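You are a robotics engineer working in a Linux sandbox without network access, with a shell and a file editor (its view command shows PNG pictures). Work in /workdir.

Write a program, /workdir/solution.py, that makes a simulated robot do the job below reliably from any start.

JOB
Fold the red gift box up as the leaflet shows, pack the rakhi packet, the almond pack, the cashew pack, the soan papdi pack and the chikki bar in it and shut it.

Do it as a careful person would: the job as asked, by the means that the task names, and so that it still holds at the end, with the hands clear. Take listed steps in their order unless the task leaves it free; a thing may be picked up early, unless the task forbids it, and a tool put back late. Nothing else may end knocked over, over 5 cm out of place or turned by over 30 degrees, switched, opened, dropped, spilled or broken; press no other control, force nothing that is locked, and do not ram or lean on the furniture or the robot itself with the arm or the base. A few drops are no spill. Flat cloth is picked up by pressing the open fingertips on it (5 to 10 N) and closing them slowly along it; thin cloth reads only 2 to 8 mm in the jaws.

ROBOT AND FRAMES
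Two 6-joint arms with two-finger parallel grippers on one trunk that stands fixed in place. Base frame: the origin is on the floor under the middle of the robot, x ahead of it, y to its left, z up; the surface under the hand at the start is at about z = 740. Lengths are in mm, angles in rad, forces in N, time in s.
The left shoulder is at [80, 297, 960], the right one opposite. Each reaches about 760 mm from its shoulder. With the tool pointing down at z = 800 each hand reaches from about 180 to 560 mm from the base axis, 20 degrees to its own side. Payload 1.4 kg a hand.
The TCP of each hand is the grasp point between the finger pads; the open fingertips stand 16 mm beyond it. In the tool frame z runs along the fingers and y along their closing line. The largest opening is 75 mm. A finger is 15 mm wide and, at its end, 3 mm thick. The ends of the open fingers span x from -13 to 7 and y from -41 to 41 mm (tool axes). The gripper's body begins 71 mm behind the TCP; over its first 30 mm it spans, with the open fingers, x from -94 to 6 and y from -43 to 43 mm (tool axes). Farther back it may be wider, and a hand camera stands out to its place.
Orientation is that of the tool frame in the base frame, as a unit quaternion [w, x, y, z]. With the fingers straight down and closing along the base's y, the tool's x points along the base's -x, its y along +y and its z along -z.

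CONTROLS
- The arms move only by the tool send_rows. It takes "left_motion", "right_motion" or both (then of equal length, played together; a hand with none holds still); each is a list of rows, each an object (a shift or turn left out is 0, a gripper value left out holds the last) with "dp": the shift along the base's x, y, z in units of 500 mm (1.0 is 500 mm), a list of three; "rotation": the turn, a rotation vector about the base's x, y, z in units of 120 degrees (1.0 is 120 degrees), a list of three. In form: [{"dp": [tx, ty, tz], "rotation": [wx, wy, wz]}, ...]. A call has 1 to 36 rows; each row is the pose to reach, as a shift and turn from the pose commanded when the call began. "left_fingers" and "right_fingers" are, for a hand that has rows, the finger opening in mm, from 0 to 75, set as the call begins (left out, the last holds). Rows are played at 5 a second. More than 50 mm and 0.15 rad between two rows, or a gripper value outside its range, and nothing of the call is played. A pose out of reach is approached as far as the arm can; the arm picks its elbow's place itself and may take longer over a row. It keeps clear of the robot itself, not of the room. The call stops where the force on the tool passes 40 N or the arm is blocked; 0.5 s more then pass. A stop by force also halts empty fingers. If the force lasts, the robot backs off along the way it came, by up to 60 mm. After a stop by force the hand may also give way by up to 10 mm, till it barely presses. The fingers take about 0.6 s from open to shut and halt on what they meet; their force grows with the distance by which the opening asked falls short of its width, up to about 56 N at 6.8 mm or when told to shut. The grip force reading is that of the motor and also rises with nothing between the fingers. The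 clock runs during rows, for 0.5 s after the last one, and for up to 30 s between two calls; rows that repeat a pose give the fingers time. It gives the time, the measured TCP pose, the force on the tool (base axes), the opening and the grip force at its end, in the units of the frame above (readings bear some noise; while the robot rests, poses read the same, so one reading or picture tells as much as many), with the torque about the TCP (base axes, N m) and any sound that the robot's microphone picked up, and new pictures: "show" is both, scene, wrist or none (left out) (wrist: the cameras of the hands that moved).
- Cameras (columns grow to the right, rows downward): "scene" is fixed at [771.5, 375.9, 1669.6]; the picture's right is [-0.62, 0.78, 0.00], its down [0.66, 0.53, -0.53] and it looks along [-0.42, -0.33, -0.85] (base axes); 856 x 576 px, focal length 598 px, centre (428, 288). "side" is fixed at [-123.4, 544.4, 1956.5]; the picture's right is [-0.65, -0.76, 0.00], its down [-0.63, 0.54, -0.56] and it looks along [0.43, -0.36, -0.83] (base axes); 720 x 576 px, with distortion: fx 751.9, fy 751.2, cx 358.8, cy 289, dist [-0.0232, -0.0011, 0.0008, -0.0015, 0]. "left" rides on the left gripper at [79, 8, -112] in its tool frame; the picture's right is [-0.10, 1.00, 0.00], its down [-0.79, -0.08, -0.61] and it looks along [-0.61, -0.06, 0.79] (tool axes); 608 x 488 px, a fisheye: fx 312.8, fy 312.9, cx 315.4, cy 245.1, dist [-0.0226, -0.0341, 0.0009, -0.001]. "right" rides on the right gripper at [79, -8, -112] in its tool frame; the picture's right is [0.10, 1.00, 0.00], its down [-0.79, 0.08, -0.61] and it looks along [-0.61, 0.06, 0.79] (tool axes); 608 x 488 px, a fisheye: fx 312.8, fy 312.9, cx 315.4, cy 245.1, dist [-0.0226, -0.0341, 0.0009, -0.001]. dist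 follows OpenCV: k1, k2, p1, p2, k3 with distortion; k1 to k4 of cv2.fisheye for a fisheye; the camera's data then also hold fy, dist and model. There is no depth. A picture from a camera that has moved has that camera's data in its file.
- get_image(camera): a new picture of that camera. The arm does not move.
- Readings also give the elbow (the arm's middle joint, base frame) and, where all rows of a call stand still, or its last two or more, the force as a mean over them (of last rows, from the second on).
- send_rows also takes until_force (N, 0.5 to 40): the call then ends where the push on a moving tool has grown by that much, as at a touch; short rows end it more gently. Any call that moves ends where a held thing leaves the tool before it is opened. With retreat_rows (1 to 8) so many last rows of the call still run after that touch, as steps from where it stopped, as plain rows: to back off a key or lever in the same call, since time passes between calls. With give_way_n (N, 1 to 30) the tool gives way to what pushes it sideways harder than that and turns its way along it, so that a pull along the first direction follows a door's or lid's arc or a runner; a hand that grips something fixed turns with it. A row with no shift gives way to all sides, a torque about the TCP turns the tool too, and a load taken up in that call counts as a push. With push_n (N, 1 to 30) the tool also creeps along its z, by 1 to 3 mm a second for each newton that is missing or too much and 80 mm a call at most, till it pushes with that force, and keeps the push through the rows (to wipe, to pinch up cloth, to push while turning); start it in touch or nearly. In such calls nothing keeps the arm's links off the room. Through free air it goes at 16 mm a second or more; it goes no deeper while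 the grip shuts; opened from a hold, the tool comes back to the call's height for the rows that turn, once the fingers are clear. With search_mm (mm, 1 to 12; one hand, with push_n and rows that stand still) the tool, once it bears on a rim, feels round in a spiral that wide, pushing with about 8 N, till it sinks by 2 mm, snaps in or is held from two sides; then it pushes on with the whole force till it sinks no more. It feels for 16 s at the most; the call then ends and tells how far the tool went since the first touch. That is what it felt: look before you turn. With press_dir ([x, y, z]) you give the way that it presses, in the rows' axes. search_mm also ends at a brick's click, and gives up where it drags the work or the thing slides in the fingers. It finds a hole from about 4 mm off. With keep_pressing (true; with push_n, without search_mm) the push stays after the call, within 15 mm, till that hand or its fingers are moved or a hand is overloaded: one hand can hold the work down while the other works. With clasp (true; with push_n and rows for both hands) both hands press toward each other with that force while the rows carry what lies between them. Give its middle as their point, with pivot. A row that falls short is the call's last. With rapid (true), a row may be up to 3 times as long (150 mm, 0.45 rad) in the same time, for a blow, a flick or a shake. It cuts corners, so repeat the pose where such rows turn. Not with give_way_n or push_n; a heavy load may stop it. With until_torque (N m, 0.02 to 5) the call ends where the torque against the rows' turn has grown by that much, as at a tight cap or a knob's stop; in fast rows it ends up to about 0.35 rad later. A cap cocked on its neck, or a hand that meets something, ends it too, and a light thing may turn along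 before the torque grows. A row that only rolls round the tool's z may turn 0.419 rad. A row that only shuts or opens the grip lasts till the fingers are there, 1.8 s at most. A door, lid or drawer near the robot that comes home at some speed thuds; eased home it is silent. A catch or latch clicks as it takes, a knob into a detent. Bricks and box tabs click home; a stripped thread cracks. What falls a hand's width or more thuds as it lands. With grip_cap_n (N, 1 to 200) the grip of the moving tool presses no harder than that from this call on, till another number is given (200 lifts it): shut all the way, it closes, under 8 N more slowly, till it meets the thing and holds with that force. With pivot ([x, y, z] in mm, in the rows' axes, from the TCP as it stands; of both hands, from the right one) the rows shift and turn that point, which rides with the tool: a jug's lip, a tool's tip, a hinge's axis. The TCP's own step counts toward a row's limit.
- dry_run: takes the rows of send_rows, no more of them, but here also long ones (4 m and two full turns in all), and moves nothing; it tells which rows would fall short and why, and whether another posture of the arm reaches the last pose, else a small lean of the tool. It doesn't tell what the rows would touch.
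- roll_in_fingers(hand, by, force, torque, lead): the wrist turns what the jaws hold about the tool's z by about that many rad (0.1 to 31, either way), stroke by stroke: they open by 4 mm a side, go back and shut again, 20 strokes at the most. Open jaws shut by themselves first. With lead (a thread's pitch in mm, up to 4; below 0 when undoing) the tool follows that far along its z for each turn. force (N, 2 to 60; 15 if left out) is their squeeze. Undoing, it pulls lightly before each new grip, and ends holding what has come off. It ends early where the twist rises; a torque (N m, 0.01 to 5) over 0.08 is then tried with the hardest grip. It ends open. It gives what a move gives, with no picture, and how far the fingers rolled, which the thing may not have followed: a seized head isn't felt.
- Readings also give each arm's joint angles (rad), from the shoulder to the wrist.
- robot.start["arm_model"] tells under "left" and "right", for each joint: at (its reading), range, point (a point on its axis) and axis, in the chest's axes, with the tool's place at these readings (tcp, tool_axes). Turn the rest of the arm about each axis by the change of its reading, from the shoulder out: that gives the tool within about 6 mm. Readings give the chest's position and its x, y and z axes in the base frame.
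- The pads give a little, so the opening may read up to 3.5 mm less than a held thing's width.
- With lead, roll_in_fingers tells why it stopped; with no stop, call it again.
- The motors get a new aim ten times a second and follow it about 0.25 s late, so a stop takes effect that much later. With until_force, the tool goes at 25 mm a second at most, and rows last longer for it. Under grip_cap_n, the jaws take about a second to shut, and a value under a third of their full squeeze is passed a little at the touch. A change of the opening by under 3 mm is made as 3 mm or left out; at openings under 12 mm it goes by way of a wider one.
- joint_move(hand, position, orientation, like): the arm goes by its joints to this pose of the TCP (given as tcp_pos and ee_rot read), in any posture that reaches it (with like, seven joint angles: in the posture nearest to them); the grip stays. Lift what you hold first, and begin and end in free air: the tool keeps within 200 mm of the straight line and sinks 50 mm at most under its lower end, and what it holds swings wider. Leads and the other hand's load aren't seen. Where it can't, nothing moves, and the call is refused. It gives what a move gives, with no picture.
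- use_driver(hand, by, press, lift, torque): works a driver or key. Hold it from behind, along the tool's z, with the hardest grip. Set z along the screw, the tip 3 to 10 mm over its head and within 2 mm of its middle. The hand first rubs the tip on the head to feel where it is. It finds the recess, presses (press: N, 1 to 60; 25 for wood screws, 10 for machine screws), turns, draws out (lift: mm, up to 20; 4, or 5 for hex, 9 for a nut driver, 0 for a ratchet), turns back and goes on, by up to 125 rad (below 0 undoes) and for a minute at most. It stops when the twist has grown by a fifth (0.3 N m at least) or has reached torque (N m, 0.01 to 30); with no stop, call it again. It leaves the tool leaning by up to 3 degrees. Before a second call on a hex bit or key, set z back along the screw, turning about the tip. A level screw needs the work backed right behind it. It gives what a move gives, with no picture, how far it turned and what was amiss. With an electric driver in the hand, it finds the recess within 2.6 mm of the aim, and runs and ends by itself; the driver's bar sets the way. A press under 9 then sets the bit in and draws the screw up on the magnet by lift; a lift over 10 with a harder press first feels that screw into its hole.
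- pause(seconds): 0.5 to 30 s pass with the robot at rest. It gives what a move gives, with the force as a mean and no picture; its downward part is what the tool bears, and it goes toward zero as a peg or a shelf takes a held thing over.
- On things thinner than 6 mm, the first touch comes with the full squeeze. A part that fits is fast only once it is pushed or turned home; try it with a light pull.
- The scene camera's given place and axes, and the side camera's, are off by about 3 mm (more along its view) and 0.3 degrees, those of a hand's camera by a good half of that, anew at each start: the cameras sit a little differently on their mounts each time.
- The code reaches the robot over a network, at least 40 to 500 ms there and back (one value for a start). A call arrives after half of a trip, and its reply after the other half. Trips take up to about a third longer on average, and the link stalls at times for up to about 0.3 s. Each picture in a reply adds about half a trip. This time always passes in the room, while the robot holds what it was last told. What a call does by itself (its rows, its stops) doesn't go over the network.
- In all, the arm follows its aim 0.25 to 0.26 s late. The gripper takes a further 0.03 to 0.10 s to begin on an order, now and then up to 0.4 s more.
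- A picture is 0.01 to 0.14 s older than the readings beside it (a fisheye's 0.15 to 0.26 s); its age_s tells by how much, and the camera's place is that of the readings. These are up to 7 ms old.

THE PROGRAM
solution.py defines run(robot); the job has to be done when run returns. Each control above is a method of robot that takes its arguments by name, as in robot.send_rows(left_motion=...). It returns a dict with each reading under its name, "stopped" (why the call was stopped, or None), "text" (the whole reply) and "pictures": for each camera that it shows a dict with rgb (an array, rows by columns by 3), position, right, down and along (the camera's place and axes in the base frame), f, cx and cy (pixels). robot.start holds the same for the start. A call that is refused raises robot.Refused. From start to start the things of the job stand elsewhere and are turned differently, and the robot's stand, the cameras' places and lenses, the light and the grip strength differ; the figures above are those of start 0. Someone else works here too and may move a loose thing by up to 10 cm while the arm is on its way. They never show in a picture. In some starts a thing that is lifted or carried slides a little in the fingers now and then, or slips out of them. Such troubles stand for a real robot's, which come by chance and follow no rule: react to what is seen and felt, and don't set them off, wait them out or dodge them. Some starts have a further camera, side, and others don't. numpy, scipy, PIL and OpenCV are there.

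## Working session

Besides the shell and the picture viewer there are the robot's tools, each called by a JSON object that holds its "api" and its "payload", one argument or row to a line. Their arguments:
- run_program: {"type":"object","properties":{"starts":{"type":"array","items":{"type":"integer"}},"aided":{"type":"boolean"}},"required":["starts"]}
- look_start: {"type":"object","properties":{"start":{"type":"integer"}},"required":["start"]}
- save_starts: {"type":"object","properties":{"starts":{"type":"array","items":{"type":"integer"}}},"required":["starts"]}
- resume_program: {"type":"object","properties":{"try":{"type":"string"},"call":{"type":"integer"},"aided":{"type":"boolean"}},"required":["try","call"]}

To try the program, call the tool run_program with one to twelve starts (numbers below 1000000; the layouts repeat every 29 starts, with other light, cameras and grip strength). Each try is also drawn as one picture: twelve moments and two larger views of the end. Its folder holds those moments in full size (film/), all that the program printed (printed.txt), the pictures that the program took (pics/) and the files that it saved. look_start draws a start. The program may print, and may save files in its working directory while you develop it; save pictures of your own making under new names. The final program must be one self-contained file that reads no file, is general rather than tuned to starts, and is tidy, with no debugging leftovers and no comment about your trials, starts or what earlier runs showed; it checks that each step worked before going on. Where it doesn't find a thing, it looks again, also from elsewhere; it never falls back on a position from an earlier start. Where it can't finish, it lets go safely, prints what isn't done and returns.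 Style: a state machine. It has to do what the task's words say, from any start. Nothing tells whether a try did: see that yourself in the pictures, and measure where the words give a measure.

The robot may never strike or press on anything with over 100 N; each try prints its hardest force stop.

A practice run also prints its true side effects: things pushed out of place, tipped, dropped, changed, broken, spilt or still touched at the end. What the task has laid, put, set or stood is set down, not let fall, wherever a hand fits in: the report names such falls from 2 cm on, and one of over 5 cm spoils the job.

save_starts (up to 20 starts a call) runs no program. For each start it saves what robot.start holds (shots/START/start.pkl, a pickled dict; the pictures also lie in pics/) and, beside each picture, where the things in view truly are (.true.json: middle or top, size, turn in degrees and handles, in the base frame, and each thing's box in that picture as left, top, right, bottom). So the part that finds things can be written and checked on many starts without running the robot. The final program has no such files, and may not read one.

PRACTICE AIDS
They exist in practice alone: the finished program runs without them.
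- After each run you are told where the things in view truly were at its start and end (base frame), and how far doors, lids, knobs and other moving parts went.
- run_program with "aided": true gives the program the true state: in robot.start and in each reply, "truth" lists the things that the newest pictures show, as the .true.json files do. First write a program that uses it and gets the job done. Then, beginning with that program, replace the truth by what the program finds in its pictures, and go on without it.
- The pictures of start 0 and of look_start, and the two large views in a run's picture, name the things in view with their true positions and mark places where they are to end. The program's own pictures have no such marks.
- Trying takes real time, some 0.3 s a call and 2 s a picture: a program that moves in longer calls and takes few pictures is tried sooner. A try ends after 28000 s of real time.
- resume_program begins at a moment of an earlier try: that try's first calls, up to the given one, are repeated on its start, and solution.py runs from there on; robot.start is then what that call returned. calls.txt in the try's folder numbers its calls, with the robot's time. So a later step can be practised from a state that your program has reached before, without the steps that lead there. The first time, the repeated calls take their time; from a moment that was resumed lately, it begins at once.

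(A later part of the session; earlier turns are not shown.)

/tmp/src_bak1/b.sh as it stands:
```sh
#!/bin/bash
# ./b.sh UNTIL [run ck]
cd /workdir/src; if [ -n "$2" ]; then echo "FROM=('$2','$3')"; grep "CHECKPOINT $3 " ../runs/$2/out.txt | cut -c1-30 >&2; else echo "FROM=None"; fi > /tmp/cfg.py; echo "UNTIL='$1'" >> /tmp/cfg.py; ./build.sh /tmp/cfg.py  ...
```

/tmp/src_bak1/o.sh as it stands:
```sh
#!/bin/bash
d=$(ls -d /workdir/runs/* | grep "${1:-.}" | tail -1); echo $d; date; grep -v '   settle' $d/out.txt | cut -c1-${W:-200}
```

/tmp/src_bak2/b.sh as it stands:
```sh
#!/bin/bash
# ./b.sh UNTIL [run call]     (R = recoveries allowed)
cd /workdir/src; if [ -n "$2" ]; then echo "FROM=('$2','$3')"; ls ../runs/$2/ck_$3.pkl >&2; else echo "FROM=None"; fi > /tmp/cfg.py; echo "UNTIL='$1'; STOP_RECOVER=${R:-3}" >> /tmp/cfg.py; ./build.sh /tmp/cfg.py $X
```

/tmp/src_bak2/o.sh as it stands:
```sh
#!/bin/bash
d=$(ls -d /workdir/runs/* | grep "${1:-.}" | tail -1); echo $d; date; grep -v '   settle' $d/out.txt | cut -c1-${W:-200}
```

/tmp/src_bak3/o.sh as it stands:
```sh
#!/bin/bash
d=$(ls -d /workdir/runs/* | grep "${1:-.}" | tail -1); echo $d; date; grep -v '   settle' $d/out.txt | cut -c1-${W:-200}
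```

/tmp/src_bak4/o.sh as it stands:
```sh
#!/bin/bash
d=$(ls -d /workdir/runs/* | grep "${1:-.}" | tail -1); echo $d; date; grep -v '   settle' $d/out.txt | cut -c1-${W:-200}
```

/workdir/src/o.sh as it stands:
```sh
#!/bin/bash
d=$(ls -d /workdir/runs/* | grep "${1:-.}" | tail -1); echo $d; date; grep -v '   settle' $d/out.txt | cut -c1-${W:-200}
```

```bash
cd /workdir/src; ls; cat b.sh; wc -l *.py | tail -20; tail -5 /workdir/solution.py
```

```text
a_kin.py
b.sh
b_cam.py
build.sh
c_carton.py
d_track.py
dg.sh
digest.py
dr.py
dv.py
e_arms.py
ed.py
f_plan.py
fl.py
g_steps.py
h_fold.py
i_pack.py
j_see.py
k_job.py
m.sh
ma.sh
map.py
mock.py
o.sh
pp
sh.py
st.py
t1.py
t2.py
t3.py
t4.py
t5.py
t6.py
t7.py
t8.py
t9.py
x1.py
x2.py
x3.py
x_dev.py
#!/bin/bash
# ./b.sh UNTIL [run:call ...]     (R = recoveries allowed)
cd /workdir/src; u=$1; shift; { echo -n "FROMS={"; for a in "$@"; do r=${a%:*}; c=${a#*:}; ls ../runs/$r/ck_$c.pkl >&2; echo -n "'${r##*start}':('$r','$c'),"; done; echo "}"; } > /tmp/cfg.py; echo "UNTIL='$u'; STOP_RECOVER=${R:-3}" >> /tmp/cfg.py; ./build.sh /tmp/cfg.py $X
   280 j_see.py
   333 k_job.py
    21 map.py
    45 mock.py
     4 sh.py
    10 st.py
    22 t1.py
    14 t2.py
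    15 t3.py
    31 t4.py
    21 t5.py
    22 t6.py
    15 t7.py
    14 t8.py
    21 t9.py
    40 x1.py
    11 x2.py
    11 x3.py
    70 x_dev.py
  2964 total
        job=Job(robot); RIG=job.rig; state=State.SURVEY; N[0]=-1; record(RIG,{},robot.start)
    job.run(state)
    log('END',job.stage.name,'t',RIG.reply['time_s'],dict(job.tries))
FROMS={'54':('061_start54','443'),'52':('061_start52','337'),'45':('061_start45','283'),}
UNTIL='END'; STOP_RECOVER=3
```

{"api": "resume_program", "payload": {
  "try": "061_start54",
  "call": 443,
  "aided": true
}}

```text
start 54: the program ran to its end; ended at 969 s after 26 calls; force stops 0; side effects: none; picture: runs/065_start54/film.png
truly, at the start (base frame, mm): red gift box middle [495.0, -93.0, 741.0], turned 166.0 degrees; rakhi packet middle [459.0, 185.0, 748.0], turned 9.0 degrees; red gift box inside top [495.0, -94.0, 743.0], turned 166.0 degrees; almond pack middle [574.0, 237.0, 750.0], turned -61.0 degrees; cashew pack middle [666.0, 167.0, 750.0], turned -101.0 degrees; soan papdi pack middle [329.0, 216.0, 750.0], turned -28.0 degrees; chikki bar middle [426.0, -522.0, 748.0], turned 150.0 degrees; red gift box right front ear middle [397.0, 47.0, 741.0], turned to -0.0 degrees (shut 90.0, open 0.0); red gift box lid flap middle [418.0, -408.0, 741.0], turned to 0.0 degrees (shut 90.0, open 0.0); red gift box inner wall middle [536.0, 75.0, 741.0], turned to -0.0 degrees (shut 90.0, open 0.0); red gift box right lid wing middle [327.0, -283.0, 741.0], turned to 0.0 degrees (shut 90.0, open 0.0); red gift box wall top middle [529.0, 46.0, 741.0], turned to -0.0 degrees (shut 90.0, open 0.0); red gift box front wall middle [522.0, 17.0, 741.0], turned to -0.0 degrees (shut 90.0, open 0.0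); red gift box right side middle [371.0, -62.0, 741.0], turned to 0.0 degrees (shut 90.0, open 0.0); red gift box lid middle [442.0, -308.0, 741.0], turned to 0.0 degrees (shut 90.0, open 0.0); red gift box right back ear middle [344.0, -172.0, 741.0], turned to 0.0 degrees (shut 90.0, open 0.0)
truly, at the end (base frame, mm): red gift box middle [385.0, 50.0, 741.0], turned -178.0 degrees; red gift box wall top middle [382.0, 134.0, 795.0], turned to 80.4 degrees (shut 90.0, open 0.0); red gift box front wall middle [382.0, 137.0, 768.0], turned to 89.5 degrees (shut 90.0, open 0.0); red gift box inner wall middle [382.0, 130.0, 770.0], turned to 98.8 degrees (shut 90.0, open 0.0); red gift box lid flap middle [383.0, 126.0, 775.0], turned to 88.1 degrees (shut 90.0, open 0.0); red gift box lid middle [385.0, 43.0, 796.0], turned to 91.5 degrees (shut 90.0, open 0.0); red gift box right lid wing middle [290.0, 44.0, 775.0], turned to 93.7 degrees (shut 90.0, open 0.0); red gift box right side middle [284.0, 47.0, 768.0], turned to 89.6 degrees (shut 90.0, open 0.0); red gift box right back ear middle [316.0, -35.0, 768.0], turned to 89.5 degrees (shut 90.0, open 0.0); red gift box back wall middle [388.0, -37.0, 768.0], turned to 87.6 degrees (shut 90.0, open 0.0); red gift box left lid wing middle [480.0, 50.0, 775.0], turned to 95.5 degrees (shut 90.0, open 0.0); red gift box left side middle [487.0, 54.0, 768.0], turned to 89.6 degrees (shut 90.0, open 0.0)
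truly, parts that move: red gift box right front ear turns from 90 (shut) to 0 (open) degrees: -0 at the start, -78.9 to 169.1 on the way, 89.6 at the end; red gift box lid flap turns from 90 (shut) to 0 (open) degrees: 0 at the start, 0 to 153.1 on the way, 88.1 at the end; red gift box inner wall turns from 90 (shut) to 0 (open) degrees: -0 at the start, -0.1 to 107.1 on the way, 98.8 at the end; red gift box right lid wing turns from 90 (shut) to 0 (open) degrees: 0 at the start, 0 to 172 on the way, 93.7 at the end; red gift box wall top turns from 90 (shut) to 0 (open) degrees: -0 at the start, -0 to 97.3 on the way, 80.4 at the end; red gift box front wall turns from 90 (shut) to 0 (open) degrees: -0 at the start, -0.4 to 90.5 on the way, 89.5 at the end; red gift box right side turns from 90 (shut) to 0 (open) degrees: 0 at the start, 0 to 161.6 on the way, 89.6 at the end; red gift box lid turns from 90 (shut) to 0 (open) degrees: 0 at the start, -1.2 to 93 on the way, 91.5 at the end
The box is folded, packed and shut.
```

```bash
cd /workdir/src; ls ../runs | tail -3; W=165 ./o.sh start54 | tail -30
```

```text
063_start33
064_start33
065_start54
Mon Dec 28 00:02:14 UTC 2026
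443 CK PACK [386.  46.] -178 front=88 top=89 inner=90 back=19 flap=78 side+=89 fore+=90 aft+=90 wing+=93 side-=89 fore-=90 aft-=86 wing-=95
443 t=919 SHUT THE LID  right score 1.84 at [ -0. 317.  59.] z [-0.02, 0.64, -0.77] x [-1.0, -0.0, 0.0] | left score 1.92 at [  -0. -101.   53.] z [0.02, -0.59, -0.8
445 see left 151/163  [ 0.7 -4.4] -0.0 top=89/80 inner=90/99
446 see left 152/163  [ 0.6 -4.4] -0.0 top=89/80 inner=90/99
448   stop [ 2.7  0.8 39.8] aim [ 3. -0. 40.] w 0.0 g 39.4 F [ 1. -1.  1.] tr 3 0.01 front=90 top=80 inner=99 side+=90 fore+=90 side-=89 fore-=90 [385.0, 50.0, 741.0
451   ajar [-98.2  -1.3  97.4] aim [-97.2  -0.   98.2] w 0.0 g 37.3 F [1. 0. 3.] tr 14 0.03 lid=65 flap=79 wing+=94 wing-=96 [385.0, 51.0, 741.0] -178.0 
452 see left 31/47  [ 1.  -5.4] 0.2 top=89/80 inner=90/99
453   push [-23.9   1.6  91.1] aim [-21.   -0.   89.1] w 0.0 g 39.8 F [2. 1. 1.] tr 8 0.02 front=90 top=80 inner=99 fore+=90 fore-=90 [385.0, 51.0, 741.0] -178.0 
453   push [-97.5  -1.1  96.2] aim [-97.1  -0.3  98.2] w 0.0 g 37.7 F [ 0. -0.  2.] tr 13 0.03 lid=67 flap=112 wing+=94 wing-=96 [385.0, 51.0, 741.0] -178.0 
454   in [-17.5   1.6  70.3] aim [-14.  -0.  69.] w 0.0 g 39.2 F [ 2.  0. -1.] tr 5 0.02 front=90 top=80 inner=99 fore+=90 fore-=90 [385.0, 51.0, 741.0] -178.0 
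454   in [-102.3   -1.2   77.2] aim [-104.    -0.    78.7] w 0.0 g 37.3 F [ 1. -0.  2.] tr 16 0.04 lid=81 flap=107 wing+=94 wing-=96 [385.0, 51.0, 741.0] -178.0 
455   out [-102.3   -1.2   76.9] aim [-104.    -0.    78.7] w 0.0 g 37.0 F [ 1. -1.  3.] tr 15 0.04 lid=81 flap=93 wing+=94 wing-=96 [385.0, 51.0, 741.0] -178.0 
456   light 47 [-101.2   -2.3   50.2] aim [-107.1   -0.    54.4] w 0.0 g 37.9 F [ 2. -1.  5.] tr 22 0.05 back=89 lid=93 flap=87 wing+=94 wing-=96 [385.0, 50.0, 741.0
457   home [-100.1   -2.2   47.5] aim [-107.1   -0.    54.4] w 0.0 g 37.4 F [ 2.  1. 15.] tr 73 0.21 back=90 lid=93 flap=88 wing+=94 wing-=96 [385.0, 50.0, 741.0] -1
458 see right 52/65  [ 2.3 -2. ] 0.2 top=89/80 inner=90/99 wing+=90/94 wing-=90/96
458   free [-104.    -3.2  114. ] aim [-104.5   -1.5  115.5] w 0.0 g 38.0 F [ 1. -2. -0.] tr 9 0.01 lid=92 flap=88 wing+=94 wing-=96 [385.0, 50.0, 741.0] -178.0 
461 see scene 17/22  [ 1.7 -2.1] 0.2 top=89/80 inner=90/99 wing+=90/94
462 see side 37/40  [ 1.5 -3.2] 0.2 top=89/80 inner=90/99 wing+=90/94 wing-=90/96
463 see left 45/47  [ 1.3 -3.4] 0.1 top=89/80 inner=90/99 wing+=90/94 wing-=90/96
464 see scene 17/21  [ 1.3 -3.4] 0.1 top=89/80 inner=90/99 wing+=90/94 wing-=90/96
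465 see side 40/44  [ 1.1 -3.4] 0.1 top=89/80 inner=90/99 wing+=90/94 wing-=90/96
465   scan back 88 -> back=90 0.006
465   scan lid 90 -> lid=90 0.0
465   scan flap 90 -> flap=90 0.0
465   scan back 88 -> back=90 0.006
465   scan lid 90 -> lid=90 0.0
465   scan flap 90 -> flap=90 0.0
465 CK SHUT [386.  47.] -178 front=87 top=89 inner=90 back=88 lid=90 flap=90 side+=90 fore+=90 aft+=90 wing+=90 side-=89 fore-=90 aft-=86 wing-=90
469 END WITHDRAW t 969.4 {'find the box': 1, 'look': 1, 'move the almond pack aside': 1, 'move the soan papdi pack aside': 1, 'move the rakhi packet aside': 1, 'slid
```

{"api": "resume_program", "payload": {
  "try": "061_start52",
  "call": 337,
  "aided": true
}}

```text
start 52: the program ran to its end; ended at 992 s after 119 calls; force stops 0; side effects: none; picture: runs/066_start52/film.png
truly, at the start (base frame, mm): red gift box middle [495.0, 79.0, 742.0], turned 180.0 degrees; rakhi packet middle [351.0, 308.0, 748.0], turned -65.0 degrees; red gift box inside top [495.0, 78.0, 743.0], turned 180.0 degrees; almond pack middle [399.0, 468.0, 750.0], turned -134.0 degrees; cashew pack middle [568.0, 378.0, 750.0], turned -59.0 degrees; soan papdi pack middle [674.0, 281.0, 750.0], turned 59.0 degrees; chikki bar middle [410.0, -372.0, 748.0], turned 13.0 degrees; red gift box right back ear middle [366.0, -32.0, 742.0], turned to -0.0 degrees (shut 90.0, open 0.0); red gift box right side middle [367.0, 80.0, 742.0], turned to -0.0 degrees (shut 90.0, open 0.0); red gift box right lid wing middle [376.0, -144.0, 742.0], turned to 0.0 degrees (shut 90.0, open 0.0); red gift box right front ear middle [368.0, 193.0, 742.0], turned to -0.0 degrees (shut 90.0, open 0.0); red gift box back wall middle [494.0, -34.0,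 742.0], turned to -0.1 degrees (shut 90.0, open 0.0); red gift box lid middle [493.0, -142.0, 741.0], turned to 0.1 degrees (shut 90.0, open 0.0); red gift box front wall middle [496.0, 193.0, 742.0], turned to -0.0 degrees (shut 90.0, open 0.0); red gift box wall top middle [496.0, 223.0, 742.0], turned to -0.0 degrees (shut 90.0, open 0.0); red gift box lid flap middle [493.0, -245.0, 742.0], turned to -0.0 degrees (shut 90.0, open 0.0)
truly, at the end (base frame, mm): red gift box wall top middle [385.0, 131.0, 795.0], turned to 82.0 degrees (shut 90.0, open 0.0); red gift box front wall middle [385.0, 134.0, 768.0], turned to 89.5 degrees (shut 90.0, open 0.0); red gift box inner wall middle [385.0, 127.0, 769.0], turned to 97.1 degrees (shut 90.0, open 0.0); red gift box right side middle [286.0, 44.0, 768.0], turned to 89.7 degrees (shut 90.0, open 0.0); red gift box right back ear middle [318.0, -39.0, 768.0], turned to 89.5 degrees (shut 90.0, open 0.0); red gift box lid middle [388.0, 40.0, 792.0], turned to 94.1 degrees (shut 90.0, open 0.0); red gift box right lid wing middle [292.0, 40.0, 771.0], turned to 94.2 degrees (shut 90.0, open 0.0); red gift box back wall middle [391.0, -40.0, 768.0], turned to 87.7 degrees (shut 90.0, open 0.0); red gift box left lid wing middle [483.0, 46.0, 771.0], turned to 96.0 degrees (shut 90.0, open 0.0); red gift box left side middle [489.0, 51.0, 768.0], turned to 89.7 degrees (shut 90.0, open 0.0)
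truly, parts that move: red gift box right back ear turns from 90 (shut) to 0 (open) degrees: -0 at the start, -77.2 to 172 on the way, 89.5 at the end; red gift box right side turns from 90 (shut) to 0 (open) degrees: -0 at the start, -0.1 to 161.5 on the way, 89.7 at the end; red gift box right lid wing turns from 90 (shut) to 0 (open) degrees: 0 at the start, 0 to 172 on the way, 94.2 at the end; red gift box right front ear turns from 90 (shut) to 0 (open) degrees: -0 at the start, -78.9 to 166.9 on the way, 89.6 at the end; red gift box back wall turns from 90 (shut) to 0 (open) degrees: -0.1 at the start, -5.2 to 90.5 on the way, 87.7 at the end; red gift box lid turns from 90 (shut) to 0 (open) degrees: 0.1 at the start, -1.3 to 94.5 on the way, 94.1 at the end; red gift box front wall turns from 90 (shut) to 0 (open) degrees: -0 at the start, -0.2 to 90.5 on the way, 89.5 at the end; red gift box wall top turns from 90 (shut) to 0 (open) degrees: -0 at the start, -0 to 97.9 on the way, 82 at the end
The box is folded, packed and shut.
```

{"api": "resume_program", "payload": {
  "try": "061_start45",
  "call": 283,
  "aided": true
}}

```text
start 45: the program ran to its end; ended at 1307 s after 317 calls; force stops 0; side effects: none; picture: runs/067_start45/film.png
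truly, at the start (base frame, mm): red gift box middle [359.0, 44.0, 741.0], turned 175.0 degrees; rakhi packet middle [380.0, 415.0, 748.0], turned -87.0 degrees; red gift box inside top [359.0, 42.0, 743.0], turned 175.0 degrees; almond pack middle [274.0, 304.0, 750.0], turned -147.0 degrees; cashew pack middle [496.0, 344.0, 750.0], turned 149.0 degrees; soan papdi pack middle [593.0, 172.0, 750.0], turned -5.0 degrees; chikki bar middle [275.0, -394.0, 748.0], turned 21.0 degrees; red gift box right back ear middle [221.0, -56.0, 741.0], turned to 0.0 degrees (shut 90.0, open 0.0); red gift box back wall middle [348.0, -69.0, 741.0], turned to -0.0 degrees (shut 90.0, open 0.0); red gift box right side middle [232.0, 56.0, 741.0], turned to 0.0 degrees (shut 90.0, open 0.0); red gift box inner wall middle [375.0, 216.0, 741.0], turned to -0.0 degrees (shut 90.0, open 0.0); red gift box right lid wing middle [221.0, -169.0, 741.0], turned to 0.0 degrees (shut 90.0, open 0.0); red gift box wall top middle [373.0, 187.0, 741.0], turned to -0.0 degrees (shut 90.0, open 0.0); red gift box lid middle [338.0, -176.0, 741.0], turned to 0.0 degrees (shut 90.0, open 0.0); red gift box front wall middle [370.0, 157.0, 741.0], turned to -0.0 degrees (shut 90.0, open 0.0); red gift box right front ear middle [242.0, 168.0, 741.0], turned to -0.0 degrees (shut 90.0, open 0.0)
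truly, at the end (base frame, mm): red gift box middle [392.0, 71.0, 741.0], turned -180.0 degrees; rakhi packet middle [389.0, 45.0, 751.0], turned 175.0 degrees; red gift box inside top [392.0, 69.0, 743.0], turned -180.0 degrees; almond pack middle [433.0, 97.0, 753.0], turned 180.0 degrees; cashew pack middle [354.0, 97.0, 753.0], turned 178.0 degrees; soan papdi pack middle [426.0, 96.0, 773.0], turned -1.0 degrees; chikki bar middle [388.0, 45.0, 768.0], turned -5.0 degrees; red gift box wall top middle [392.0, 154.0, 795.0], turned to 81.7 degrees (shut 90.0, open 0.0); red gift box front wall middle [392.0, 158.0, 768.0], turned to 89.5 degrees (shut 90.0, open 0.0); red gift box inner wall middle [392.0, 151.0, 769.0], turned to 97.4 degrees (shut 90.0, open 0.0); red gift box lid middle [392.0, -65.0, 838.0], turned to 75.0 degrees (shut 90.0, open 0.0); red gift box lid flap middle [392.0, -43.0, 926.0], turned to 70.3 degrees (shut 90.0, open 0.0); red gift box right lid wing middle [297.0, -45.0, 841.0], turned to 94.1 degrees (shut 90.0, open 0.0); red gift box right side middle [290.0, 71.0, 768.0], turned to 88.7 degrees (shut 90.0, open 0.0); red gift box left lid wing middle [487.0, -45.0, 841.0], turned to 96.3 degrees (shut 90.0, open 0.0); red gift box back wall middle [392.0, -41.0, 749.0], turned to 16.1 degrees (shut 90.0, open 0.0)
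truly, parts that move: red gift box right back ear turns from 90 (shut) to 0 (open) degrees: 0 at the start, -78.8 to 170.8 on the way, 103.5 at the end; red gift box back wall turns from 90 (shut) to 0 (open) degrees: -0 at the start, -5.5 to 36.2 on the way, 16.1 at the end; red gift box right side turns from 90 (shut) to 0 (open) degrees: 0 at the start, 0 to 161.5 on the way, 88.7 at the end; red gift box inner wall turns from 90 (shut) to 0 (open) degrees: -0 at the start, -0.2 to 110.5 on the way, 97.4 at the end; red gift box right lid wing turns from 90 (shut) to 0 (open) degrees: 0 at the start, 0 to 172 on the way, 94.1 at the end; red gift box wall top turns from 90 (shut) to 0 (open) degrees: -0 at the start, -0 to 97.4 on the way, 81.7 at the end; red gift box lid turns from 90 (shut) to 0 (open) degrees: 0 at the start, -1.3 to 126.2 on the way, 75 at the end; red gift box front wall turns from 90 (shut) to 0 (open) degrees: -0 at the start, -0.3 to 90.5 on the way, 89.5 at the end
Trouble: the carton does not look as expected
Giving up: could not shut the lid
Not done: shutting the lid
```

```bash
cd /workdir/src; W=190 ./o.sh start45 | tail -75
```

```text
537   scan flap 81 -> flap=105 0.004
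537   scan back 33 -> back=10 lid=80 0.08
537   scan lid 57 -> lid=57 0.0
537   scan flap 81 -> flap=105 0.004
537 CK SHUT [385.  62.] 178 front=90 top=87 inner=90 back=33 lid=57 flap=81 side+=88 fore+=97 aft+=92 wing+=93 side-=87 fore-=89 aft-=94 wing-=96
538 see left 92/135  [-7.9  1.4] -0.4 top=87/82 inner=90/97 lid=59/75 flap=82/70 fore+=97/90
539 see left 77/96  [-7.6  1.1] -0.2 top=87/82 inner=90/97 back=29/16 lid=60/75 flap=81/70 fore+=97/90
540 see left 55/82  [-7.9  1. ] -0.0 top=86/82 inner=90/97 lid=61/75 flap=80/70 fore+=97/90
541 see right 32/50 LOW [-7.2  1. ] 0.0 top=87/82 back=27/16 lid=62/75 flap=82/70 fore+=97/90 aft+=93/104
542 see right 15/22  [-7.1  1. ] 0.0 top=87/82 lid=63/75 flap=81/70 aft+=93/104
543 see right 50/68  [-7.   0.9] 0.1 top=87/82 inner=90/97 lid=63/75 flap=81/70 fore+=97/90
544 see scene 69/82  [-5.6  0.2] 0.3 top=87/82 inner=90/97 lid=65/75 flap=80/70 fore+=97/90
545 see side 79/87  [-5.8  0.3] 0.3 top=87/82 inner=90/97 lid=65/75 flap=79/70 fore+=97/90
545 t=1196 SHUT THE LID  right score 1.94 at [ -0. 169. 163.] z [-0.0, 0.47, -0.88] x [-1.0, -0.0, 0.0] | left score 1.92 at [  -0. -101.   53.] z [0.0, -0.59, -0.81] x [-1.0, -0.0, 0.0] gap
547 see right 43/63  [-5.8  0.3] 0.3 top=87/82 inner=90/97 lid=66/75 flap=79/70 fore+=97/90
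548 see left 114/132  [-5.7  0.3] 0.3 top=87/82 inner=90/97 lid=67/75 flap=78/70 fore+=97/90
549   stop [ 3.1  0.1 40. ] aim [ 3.  0. 40.] w 0.0 g 39.3 F [0. 0. 1.] tr 5 0.02 front=90 top=82 inner=97 side+=89 fore+=90 side-=89 [392.0, 59.0, 741.0] -180.0 
551   ajar [-83.2  -1.9  94.8] aim [-91.3   0.   97.7] w 0.0 g 43.9 F [ 2. -1.  1.] tr 12 0.01 back=36 lid=115 flap=70 wing+=101 wing-=102 [392.0, 64.0, 741.0] -180.0 
552 see left 30/41  [-6.  -1.9] 0.4 top=87/82 inner=90/97 back=90/36 lid=65/115 flap=78/70 fore+=97/90 wing+=93/101 wing-=95/102
554   push [-26.4  -0.9  97.2] aim [-21.   0.  92.] w 0.0 g 39.8 F [-0.  0.  1.] tr 5 0.02 front=90 top=82 inner=97 fore+=90 [392.0, 64.0, 741.0] -180.0 
554   push [-80.8  -1.5  94.9] aim [-88.5   0.3  97.7] w 0.0 g 43.4 F [ 2. -2. -0.] tr 12 0.01 back=36 lid=115 flap=70 wing+=101 wing-=102 [392.0, 64.0, 741.0] -180.0 
555   in [-18.7  -0.7  73.9] aim [-14.   0.  69.] w 0.0 g 39.5 F [-1. -0.  1.] tr 4 0.01 front=90 top=82 inner=97 side+=89 fore+=90 [392.0, 64.0, 741.0] -180.0 
555   in [-92.9  -1.7  76.8] aim [-104.     0.    78.6] w 0.0 g 44.3 F [ 4. -2.  2.] tr 15 0.01 lid=121 flap=70 wing+=104 wing-=104 [392.0, 64.0, 741.0] -180.0 
556   out [-93.1  -1.7  76.7] aim [-104.     0.    78.6] w 0.0 g 43.8 F [ 4. -2.  2.] tr 15 0.01 lid=121 flap=70 wing+=104 wing-=104 [392.0, 64.0, 741.0] -180.0 
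557   light 28 [-97.5  -2.   66.4] aim [-107.1    0.    54.4] w 0.0 g 43.8 F [3. 0. 7.] tr 38 0.07 lid=123 flap=70 wing+=115 wing-=115 [392.0, 64.0, 741.0] -180.0 
559 see right 27/54 LOW [-6.  -1.9] 0.4 top=87/82 inner=90/97 lid=48/75 flap=78/70 fore+=97/90
559   free [ 51.7  -2.5 213.1] aim [ 50.7   0.  208.7] w 0.0 g 44.0 F [-0.  1. -1.] tr 3 0.02 lid=75 flap=70 wing+=94 wing-=96 [392.0, 64.0, 741.0] -180.0 
562 see scene 65/98 LOW [-5.2 -0.3] 2.0 top=87/82 inner=90/97 lid=47/75 flap=78/70 fore+=97/90
563 see side 53/77  [-9.6  0.7] -2.0 top=87/82 inner=90/97 lid=50/75 flap=79/70 fore+=97/90
564 see left 82/113  [-9.   0.5] -1.0 top=87/82 inner=90/97 lid=53/75 flap=79/70 fore+=97/90
565 see scene 84/99  [-5.   2.2] 1.7 top=87/82 inner=90/97 lid=55/75 flap=79/70 fore+=97/90
566 see side 65/77  [-8.   2.3] -1.8 top=86/82 inner=90/97 lid=57/75 flap=79/70 fore+=97/90
566   scan back 32 -> back=10 lid=80 0.055
566   scan lid 57 -> lid=60 0.001
566   scan flap 79 -> flap=100 0.01
566   scan back 32 -> back=10 lid=80 0.055
566   scan lid 57 -> lid=60 0.001
566   scan flap 79 -> flap=100 0.01
566 CK SHUT [384.  66.] 178 front=90 top=86 inner=90 back=32 lid=57 flap=79 side+=88 fore+=97 aft+=94 wing+=93 side-=87 fore-=89 aft-=94 wing-=95
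567 see left 92/122  [-8.7  0.3] -0.4 top=86/82 inner=90/97 lid=59/75 flap=79/70 fore+=97/90 aft+=94/104
568 see left 79/99  [-7.9  0.7] -0.4 top=86/82 inner=90/97 lid=61/75 flap=79/70 fore+=97/90
569 see left 89/105  [-7.8  0.4] -0.3 top=86/82 inner=90/97 back=28/16 lid=62/75 flap=78/70 fore+=97/90
570 see right 35/53  [-7.8  0.4] -0.2 top=86/82 back=28/16 lid=63/75 flap=78/70 aft+=94/104 aft-=95/104
571 see right 28/34  [-7.6 -5. ] -2.6 top=86/82 inner=90/97 back=27/16 lid=63/75 flap=78/70 aft-=95/104
572 see right 23/37 LOW [-6.5 -4.6] -2.3 top=86/82 inner=90/97 lid=64/75 flap=77/70 fore+=97/90
573 see scene 74/83  [-4.1 -2.8] -1.3 top=86/82 inner=90/97 lid=66/75 flap=76/70 fore+=97/90
574 see side 74/89  [-4.8 -1.2] -0.8 top=86/82 inner=90/97 lid=67/75 flap=76/70 fore+=97/90
574 t=1255 SHUT THE LID  right score 1.94 at [ -0. 168. 162.] z [0.01, 0.47, -0.88] x [-1.0, 0.0, 0.0] | left score 1.92 at [  -0. -101.   53.] z [-0.01, -0.59, -0.81] x [-1.0, 0.0, 0.0] gap
576 see right 44/66  [-5.1 -1.1] -0.6 top=86/82 inner=90/97 lid=68/75 flap=76/70 fore+=97/90
577 see left 116/126  [-5.3 -0.8] -0.4 top=86/82 inner=90/97 lid=68/75 flap=76/70 fore+=97/90
578   stop [ 3.6 -0.2 39.4] aim [ 3.  0. 40.] w 0.0 g 42.6 F [ 1. -0.  1.] tr 5 0.02 front=90 top=82 inner=97 side+=89 fore+=90 side-=89 [392.0, 64.0, 741.0] -180.0 
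580   ajar [-82.3  -2.7  95. ] aim [-89.8   0.   97.5] w 0.0 g 43.7 F [ 3. -3.  0.] tr 11 0.01 back=36 lid=114 flap=70 wing+=101 wing-=102 [392.0, 69.0, 741.0] 180.0 
581 see left 28/42  [-5.8 -2.6] 0.0 top=86/82 inner=90/97 back=89/36 lid=64/114 flap=76/70 fore+=97/90 wing+=94/101 wing-=95/102
584   push [-25.7   0.4  95. ] aim [-21.    0.   92.9] w 0.0 g 42.6 F [ 1. -0.  1.] tr 5 0.02 front=90 top=82 inner=97 fore+=90 [392.0, 69.0, 741.0] 180.0 
584   push [-79.6  -2.3  95. ] aim [-86.6   0.5  97.5] w 0.0 g 44.1 F [ 2. -2.  1.] tr 11 0.01 back=36 lid=114 flap=70 wing+=101 wing-=102 [392.0, 69.0, 741.0] 180.0 
585   in [-19.2   1.6  72.5] aim [-14.   0.  69.] w 0.0 g 41.8 F [-0.  0.  1.] tr 4 0.01 front=90 top=82 inner=97 side+=89 fore+=90 [392.0, 71.0, 741.0] -180.0 
585   in [-94.1  -1.9  77.1] aim [-104.     0.    78.6] w 0.0 g 43.6 F [ 4. -2.  2.] tr 14 0.01 lid=120 flap=70 wing+=104 wing-=104 [392.0, 71.0, 741.0] -180.0 
586   out [-94.3  -1.9  77.1] aim [-104.     0.    78.6] w 0.0 g 43.6 F [ 3. -3.  2.] tr 14 0.01 lid=120 flap=70 wing+=104 wing-=104 [392.0, 71.0, 741.0] -180.0 
587   light 28 [-98.7  -2.1  66.9] aim [-107.1    0.    54.4] w 0.0 g 43.7 F [3. 1. 7.] tr 39 0.06 lid=123 flap=70 wing+=114 wing-=114 [392.0, 71.0, 741.0] -180.0 
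589 see right 27/55 LOW [-5.8 -4.6] 0.0 top=86/82 inner=90/97 lid=48/75 flap=76/70 fore+=97/90
589   free [ 52.   -0.1 210.4] aim [ 49.5   0.  207.5] w 0.0 g 43.7 F [-0. -1. -1.] tr 4 0.02 lid=75 flap=70 wing+=94 wing-=96 [392.0, 71.0, 741.0] -180.0 
592 see scene 65/100 LOW [-4.8 -1.6] 1.8 top=86/82 inner=90/97 lid=47/75 flap=76/70 fore+=97/90
593 see side 51/77 LOW [-8.1 -2.6] -1.9 top=86/82 inner=90/97 lid=50/75 flap=76/70 fore+=97/90
594 see left 86/115  [-8.  -0.7] -1.1 top=86/82 inner=90/97 lid=52/75 flap=76/70 fore+=97/90
595 see scene 80/98  [-4.5  2.4] 1.7 top=86/82 inner=90/97 lid=55/75 flap=76/70 fore+=97/90
596 see side 62/75  [-8.1  1.3] -1.8 top=86/82 inner=90/97 lid=57/75 flap=76/70 fore+=97/90
596   scan back 33 -> back=10 lid=80 0.076
596   scan lid 57 -> lid=60 0.007
596   scan flap 76 -> flap=95 0.007
596   scan back 33 -> back=10 lid=80 0.076
596   scan lid 57 -> lid=60 0.007
596   scan flap 76 -> flap=95 0.007
596 CK SHUT [384.  72.] 178 front=90 top=86 inner=90 back=33 lid=57 flap=76 side+=88 fore+=97 aft+=94 wing+=94 side-=87 fore-=89 aft-=95 wing-=95
596 GIVE UP could not shut the lid
600 END SHUT t 1307.0 {'find the box': 1, 'look': 6, 'move the soan papdi pack aside': 1, 'slide the carton within reach': 0, 'pry up the inner': 1, 'pry up the wing+': 2, 'pry up the side+'
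```

```bash
cd /workdir/src; cat k_job.py
```

```text
from j_see import *  #DEV
# ---------------------------------------------------------------- the job


class State(Enum):
    SURVEY = auto()
    CLEAR = auto()
    CENTRE = auto()
    SIDES = auto()
    EARS = auto()
    FRONT = auto()
    LOCK = auto()
    FLAPS = auto()
    BACK = auto()
    PACK = auto()
    SHUT = auto()
    WITHDRAW = auto()
    RELOCATE = auto()
    RECOVER = auto()
    END = auto()


# The stages of the work in their order: what each achieves, and the creases that it may bend.
STAGES = {
    State.SIDES: ("folding the sides up", family("side+") + family("side-")),
    State.EARS: ("folding the ears in", family("side+") + family("side-")),
    State.FRONT: ("folding the front wall", family("front")),
    State.LOCK: ("locking the front wall", family("front")),
    State.FLAPS: ("folding the wings and the flap", ["wing+", "wing-", "flap"]),
    State.BACK: ("folding the back wall", LID),
    State.PACK: ("packing", []),
    State.SHUT: ("shutting the lid", ["back", "lid"]),
}
HOME_SHIFTS = list(product((0, -12, 12), (0, -25, 25, 55), (0, -3, 3)))  # x, y (mm) and heading (degrees)


class GiveUp(Exception):
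    """A step has failed too often."""


class Job:
    """The state machine. Each pass through a stage does one step; CLEAR and CENTRE make room before every step."""

    def __init__(self, robot):
        self.rig = Rig(robot)
        self.tracker, self.finder = self.rig.tracker, Finder(self.rig)
        self.folder, self.packer = Folder(self.rig), Packer(self.rig, self.finder)
        self.stage, self.tries = State.SIDES, Counter()
        self.home_shift, self.reached, self.awkward = HOME_SHIFTS[0], np.eye(4), None

    def run(self, state=State.SURVEY):
        while state is not State.END:
            try:
                state = passing(self, state)  #DEV
                state = getattr(self, state.name.lower())()
            except OutOfReach as trouble:
                log("OUT OF REACH", trouble)  #DEV
                self.awkward, state = trouble.step, State.RELOCATE
            except (Trouble, self.rig.robot.Refused) as trouble:
                log("TROUBLE", trouble)  #DEV
                print("Trouble:", trouble)
                state = State.RECOVER
            except GiveUp as reason:
                log("GIVE UP", reason)  #DEV
                print("Giving up:", reason)
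                state = State.WITHDRAW

    def attempt(self, what, limit):
        self.tries[what] += 1
        if self.tries[what] > limit:
            raise GiveUp(f"could not {what}")

    def advance(self):
        self.stage = State(self.stage.value + 1)
        if self.stage is State.FLAPS:
            self.home_shift = HOME_SHIFTS[0]
        return self.stage if self.stage is State.WITHDRAW else State.CLEAR

    def angle(self, name):
        return deg(self.tracker.angles[name])

    def near_and_far(self, kind):
        """The two sides or wings, the one next to the robot first."""
        return [kind + sign for sign in ("+-" if self.tracker.box[0, 0] < 0 else "-+")]

    def inspect(self, *creases):
        """Checks the result of a step in the hand's last picture and those of the fixed cameras."""
        views = self.rig.views[-1:] + self.rig.snap()
        if not self.finder.check_folds(views, creases):
            raise Trouble("the carton does not look as expected")
        self.finder.check_packs(views)
        return State.CLEAR

    def home(self):
        """Where the hands can do the next step.

        For a near panel to be pried up, its crease lies on the table, and its edge either well on it or well beyond it.
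        """
        edge, way = self.rig.table_edge, np.sign(-self.tracker.box[1, 1])
        side, wing = self.near_and_far("side")[0], self.near_and_far("wing")[0]
        if self.angle(side) < 70 or (self.stage is State.FLAPS and not self.lifted(wing, wing)):
            x = max(400, edge + (174 if edge < 256 else 114))
        else:
            x = max(388, edge + 62)
        y, (dx, dy, turn) = 22 if self.stage.value < State.FLAPS.value else 50, self.home_shift
        return level_poses(np.array([x + dx, way * (y + dy), TABLE, np.pi * (way > 0) + way * rad(2 + turn)]))

    def at_home(self):
        """Whether the carton is close to its home, or has not strayed far since it was."""
        distance, turn = apart(self.tracker.box, self.home())
        leeway = 28 if np.allclose(self.reached, self.home()) else 7 + self.tries["slide the carton within reach"]
        return max(distance, 190 * turn) < leeway

    def keep_out(self, spare=0):
        """Boxes that cover the carton's way home, and the room that the fingers need round it there."""
        way = blend(self.home(), self.tracker.box, np.linspace(0, 1, 7), np.zeros(3))
        if self.at_home():
            way = way[-1:]
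        return [(T, half + (14 if i else 24) + spare) for i, box in enumerate(way)
                for T, half in panel_boxes(panel_frames(box, self.tracker.angles), NAMES)]

    def unpacked(self):
        return [name for name in SIZES if name not in self.rig.packs or self.rig.packs[name].seat is None]

    def look_everywhere(self):
        self.tries["look"] += 1
        return self.finder.look_around(LOOKOUTS[self.tries["look"] % 2 == 0])

    def survey(self):
        self.attempt("find the box", 3)
        views = self.rig.views[-4:] + self.look_everywhere()
        self.finder.find_carton(views)
        if agreement(views) < 0.66 or sum(view.found for view in views) < 200:
            return State.SURVEY
        self.rig.tracking = True
        self.finder.find_leaflet(views)
        self.finder.learn_white(views)
        self.finder.find_table(views)
        self.finder.find_packs(views, list(SIZES))
        return State.CLEAR

    def clear(self):
        """Finds the packs that have gone missing, and moves those aside that lie in the way."""
        missing = [name for name in SIZES if name not in self.rig.packs and self.tries["find " + name] < 4]
        if missing:
            self.tries.update("find " + name for name in missing)
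            self.finder.find_packs(self.look_everywhere(), missing)
            return State.CLEAR
        keep_out = self.keep_out()
        packs = [pack for pack in self.rig.packs.values() if pack.seat is None and pack.gap(pack.pose, keep_out) < 0.01]
        if not packs:
            return State.CENTRE
        pack = min(packs, key=lambda pack: (self.tries[f"move the {pack.name} aside"], -abs(pack.pose[1, 3])))
        self.attempt(f"move the {pack.name} aside", 8)
        self.packer.put_aside(pack, self.keep_out(10))
        return State.CLEAR

    def centre(self):
        """Slides the carton to where the hands can work on it."""
        if self.at_home():
            self.reached, self.tries["slide the carton within reach"] = self.home(), 0
            return self.stage
        self.attempt("slide the carton within reach", 12)
        self.reached = np.eye(4)
        distance, turn = apart(self.tracker.box, self.home())
        walled = max(self.angle("side+"), self.angle("side-")) > 55
        for part in np.array([1, 0.6, 0.3]) / max(distance / 110, turn / rad(24), 1):
            target = blend(self.tracker.box, self.home(), np.array([part]), np.zeros(3))[0]
            try:
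                (self.folder.drag if walled else self.folder.slide)(target)
                return self.inspect()
            except OutOfReach:
                continue
        raise Trouble("the hands cannot get at the carton to slide it")

    def relocate(self):
        """Chooses a new home for the carton, where the hands can do the step that was out of their reach."""
        self.attempt("find a place to " + self.awkward.title, 5)
        before, scores = self.tracker.snapshot(), {}
        for self.home_shift in HOME_SHIFTS:
            self.tracker.restore(before)
            home = self.home()
            self.tracker.x[POSE] = *home[:2, 3], heading_of(home)
            pair = self.folder.choose(self.awkward)
            scores[self.home_shift] = pair[0].score if pair else -9
            scores[self.home_shift] -= norm(np.divide(self.home_shift, (60, 90, 15))) + self.tries[self.awkward.title, self.home_shift]
        self.tracker.restore(before)
        self.home_shift, self.reached = max(scores, key=scores.get), np.eye(4)
        self.tries[self.awkward.title, self.home_shift] += 1
        log("relocate", self.home_shift, round(scores[self.home_shift], 2))  #DEV
        return State.CLEAR

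    def lifted(self, name, hinge):
        return self.folder.edge(name, hinge)[2] > 4.5

    def pry(self, name):
        self.attempt(f"pry up the {name}", 7)
        self.folder.pry(name)
        self.rig.verify()
        return State.CLEAR

    def bend(self, name, hinge, last):
        """Pries a panel's edge off the table or, if it is clear of it, carries it round the hinge to that angle."""
        if not self.lifted(name, hinge):
            return self.pry(name)
        self.attempt(f"fold the {hinge}", 5)
        self.folder.fold(name, hinge, rad(last))
        return self.inspect(*family(hinge))

    def sides(self):
        sides, wing = self.near_and_far("side"), self.near_and_far("wing")[0]
        for name, hinge in ("inner", "front"), (wing, wing):  # later on, the hand has no room or no support for this
            if self.angle(sides[0]) < 70 and not self.lifted(name, hinge):
                return self.pry(name)
        for name in sides:
            if self.angle(name) < 70:
                return self.bend(name, name, 163)
        return self.advance()

    def ears(self):
        sides = self.near_and_far("side")[::-1]
        for side in sides:
            for name in family(side)[1:]:
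                if self.angle(name) < 70:
                    self.attempt(f"fold the ear {name}", 4)
                    self.folder.fold_ear(name)
                    return self.inspect(name)
        for side in sides:
            if abs(self.angle(side) - 90) > 2.5 + 3 * self.tries[f"straighten the {side}"]:
                self.attempt(f"straighten the {side}", 4)
                self.folder.straighten(side, rad(91))
                self.rig.verify()
                return State.CLEAR
        return self.advance()

    def tucked(self):
        return min(self.angle("front"), (self.angle("top") + self.angle("inner")) / 2) > 72

    def front(self):
        if self.tucked():
            return self.advance()
        if self.angle("front") < 20:
            return self.bend("inner", "front", 80)
        self.attempt("tuck in the front", 4)
        self.folder.tuck()
        return self.inspect("front", "top", "inner")

    def lock(self):
        if not self.tucked():
            self.stage, self.rig.clicks = State.FRONT, 0
            return State.CLEAR
        if self.rig.clicks >= 2:
            return self.advance()
        self.attempt("click the tabs home", 5)
        if self.tries["click the tabs home"] > 1:
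            self.folder.straighten("front", np.pi / 2, push=14)
        self.folder.click()
        return self.inspect("front", "top", "inner")

    def flaps(self):
        for name in self.near_and_far("wing"):
            if self.angle(name) < 80:
                return self.bend(name, name, 171)
        if self.angle("flap") < 66:  # creased any further, the flap would not bear on the front wall and hold the lid
            return self.bend("flap", "flap", 142 + 3 * self.tries["fold the flap"])
        return self.advance()

    def back(self):
        if self.angle("back") + self.angle("lid") > 8:
            self.folder.require(shut_step(self.tracker.angles))  # the carton is slid while it is still empty
            return self.advance()
        self.attempt("fold the back wall up", 4)
        self.folder.lift_lid()
        return self.inspect("back")

    def pack(self):
        for name in self.unpacked():
            if name in self.rig.packs and self.tries["pack " + name] < 8:
                self.tries["pack " + name] += 1
                pack = self.rig.packs[name]
                pair = self.packer.choose_carry(pack, "box", self.packer.berths(pack))
                if pair:
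                    self.packer.carry(pack, *pair)
                else:
                    self.packer.put_aside(pack, self.keep_out(10))
                return State.CLEAR
        return self.advance()

    def shut(self):
        if self.angle("back") + self.angle("lid") > 174:
            return self.advance()
        self.attempt("shut the lid", 5)
        if self.tries["shut the lid"] > 1:  # the flap may have been bent
            self.tracker.assume_fold("flap", self.tracker.angles["flap"] - rad(15), rad(16))
            self.look_everywhere()
        self.folder.shut()
        for arm in self.rig.arms:
            arm.park()
        self.rig.snap("left")
        return self.inspect(*["back", "lid", "flap"] * 2)

    def free_hands(self):
        """Lets go and withdraws both hands; one may have to make way before the other can."""
        for action in Arm.release, Arm.park:
            for arm in self.rig.arms * 2:
                with suppress(Trouble, self.rig.robot.Refused):
                    action(arm)

    def recover(self):
        """Frees the hands, and finds the carton, its folds and the packs anew."""
        self.attempt("recover", 14)
        self.free_hands()
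        if not self.rig.tracking:
            return State.SURVEY
        self.tracker.loosen(3, rad(2))
        views = self.look_everywhere()
        if agreement(views) < 0.75:
            self.finder.find_carton(views)
        if not self.finder.check_folds(views, STAGES[self.stage][1] * 2):
            return State.RECOVER
        self.finder.find_packs(views, self.unpacked())
        return State.CLEAR

    def withdraw(self):
        self.free_hands()
        undone = [what for stage, (what, _) in STAGES.items() if stage.value >= self.stage.value and what != "packing"]
        undone += ["packing the " + name for name in self.unpacked()]
        print("Not done: " + ", ".join(undone) if undone else "The box is folded, packed and shut.")
        return State.END


#FIN def run(robot):
#FIN     Job(robot).run()
```

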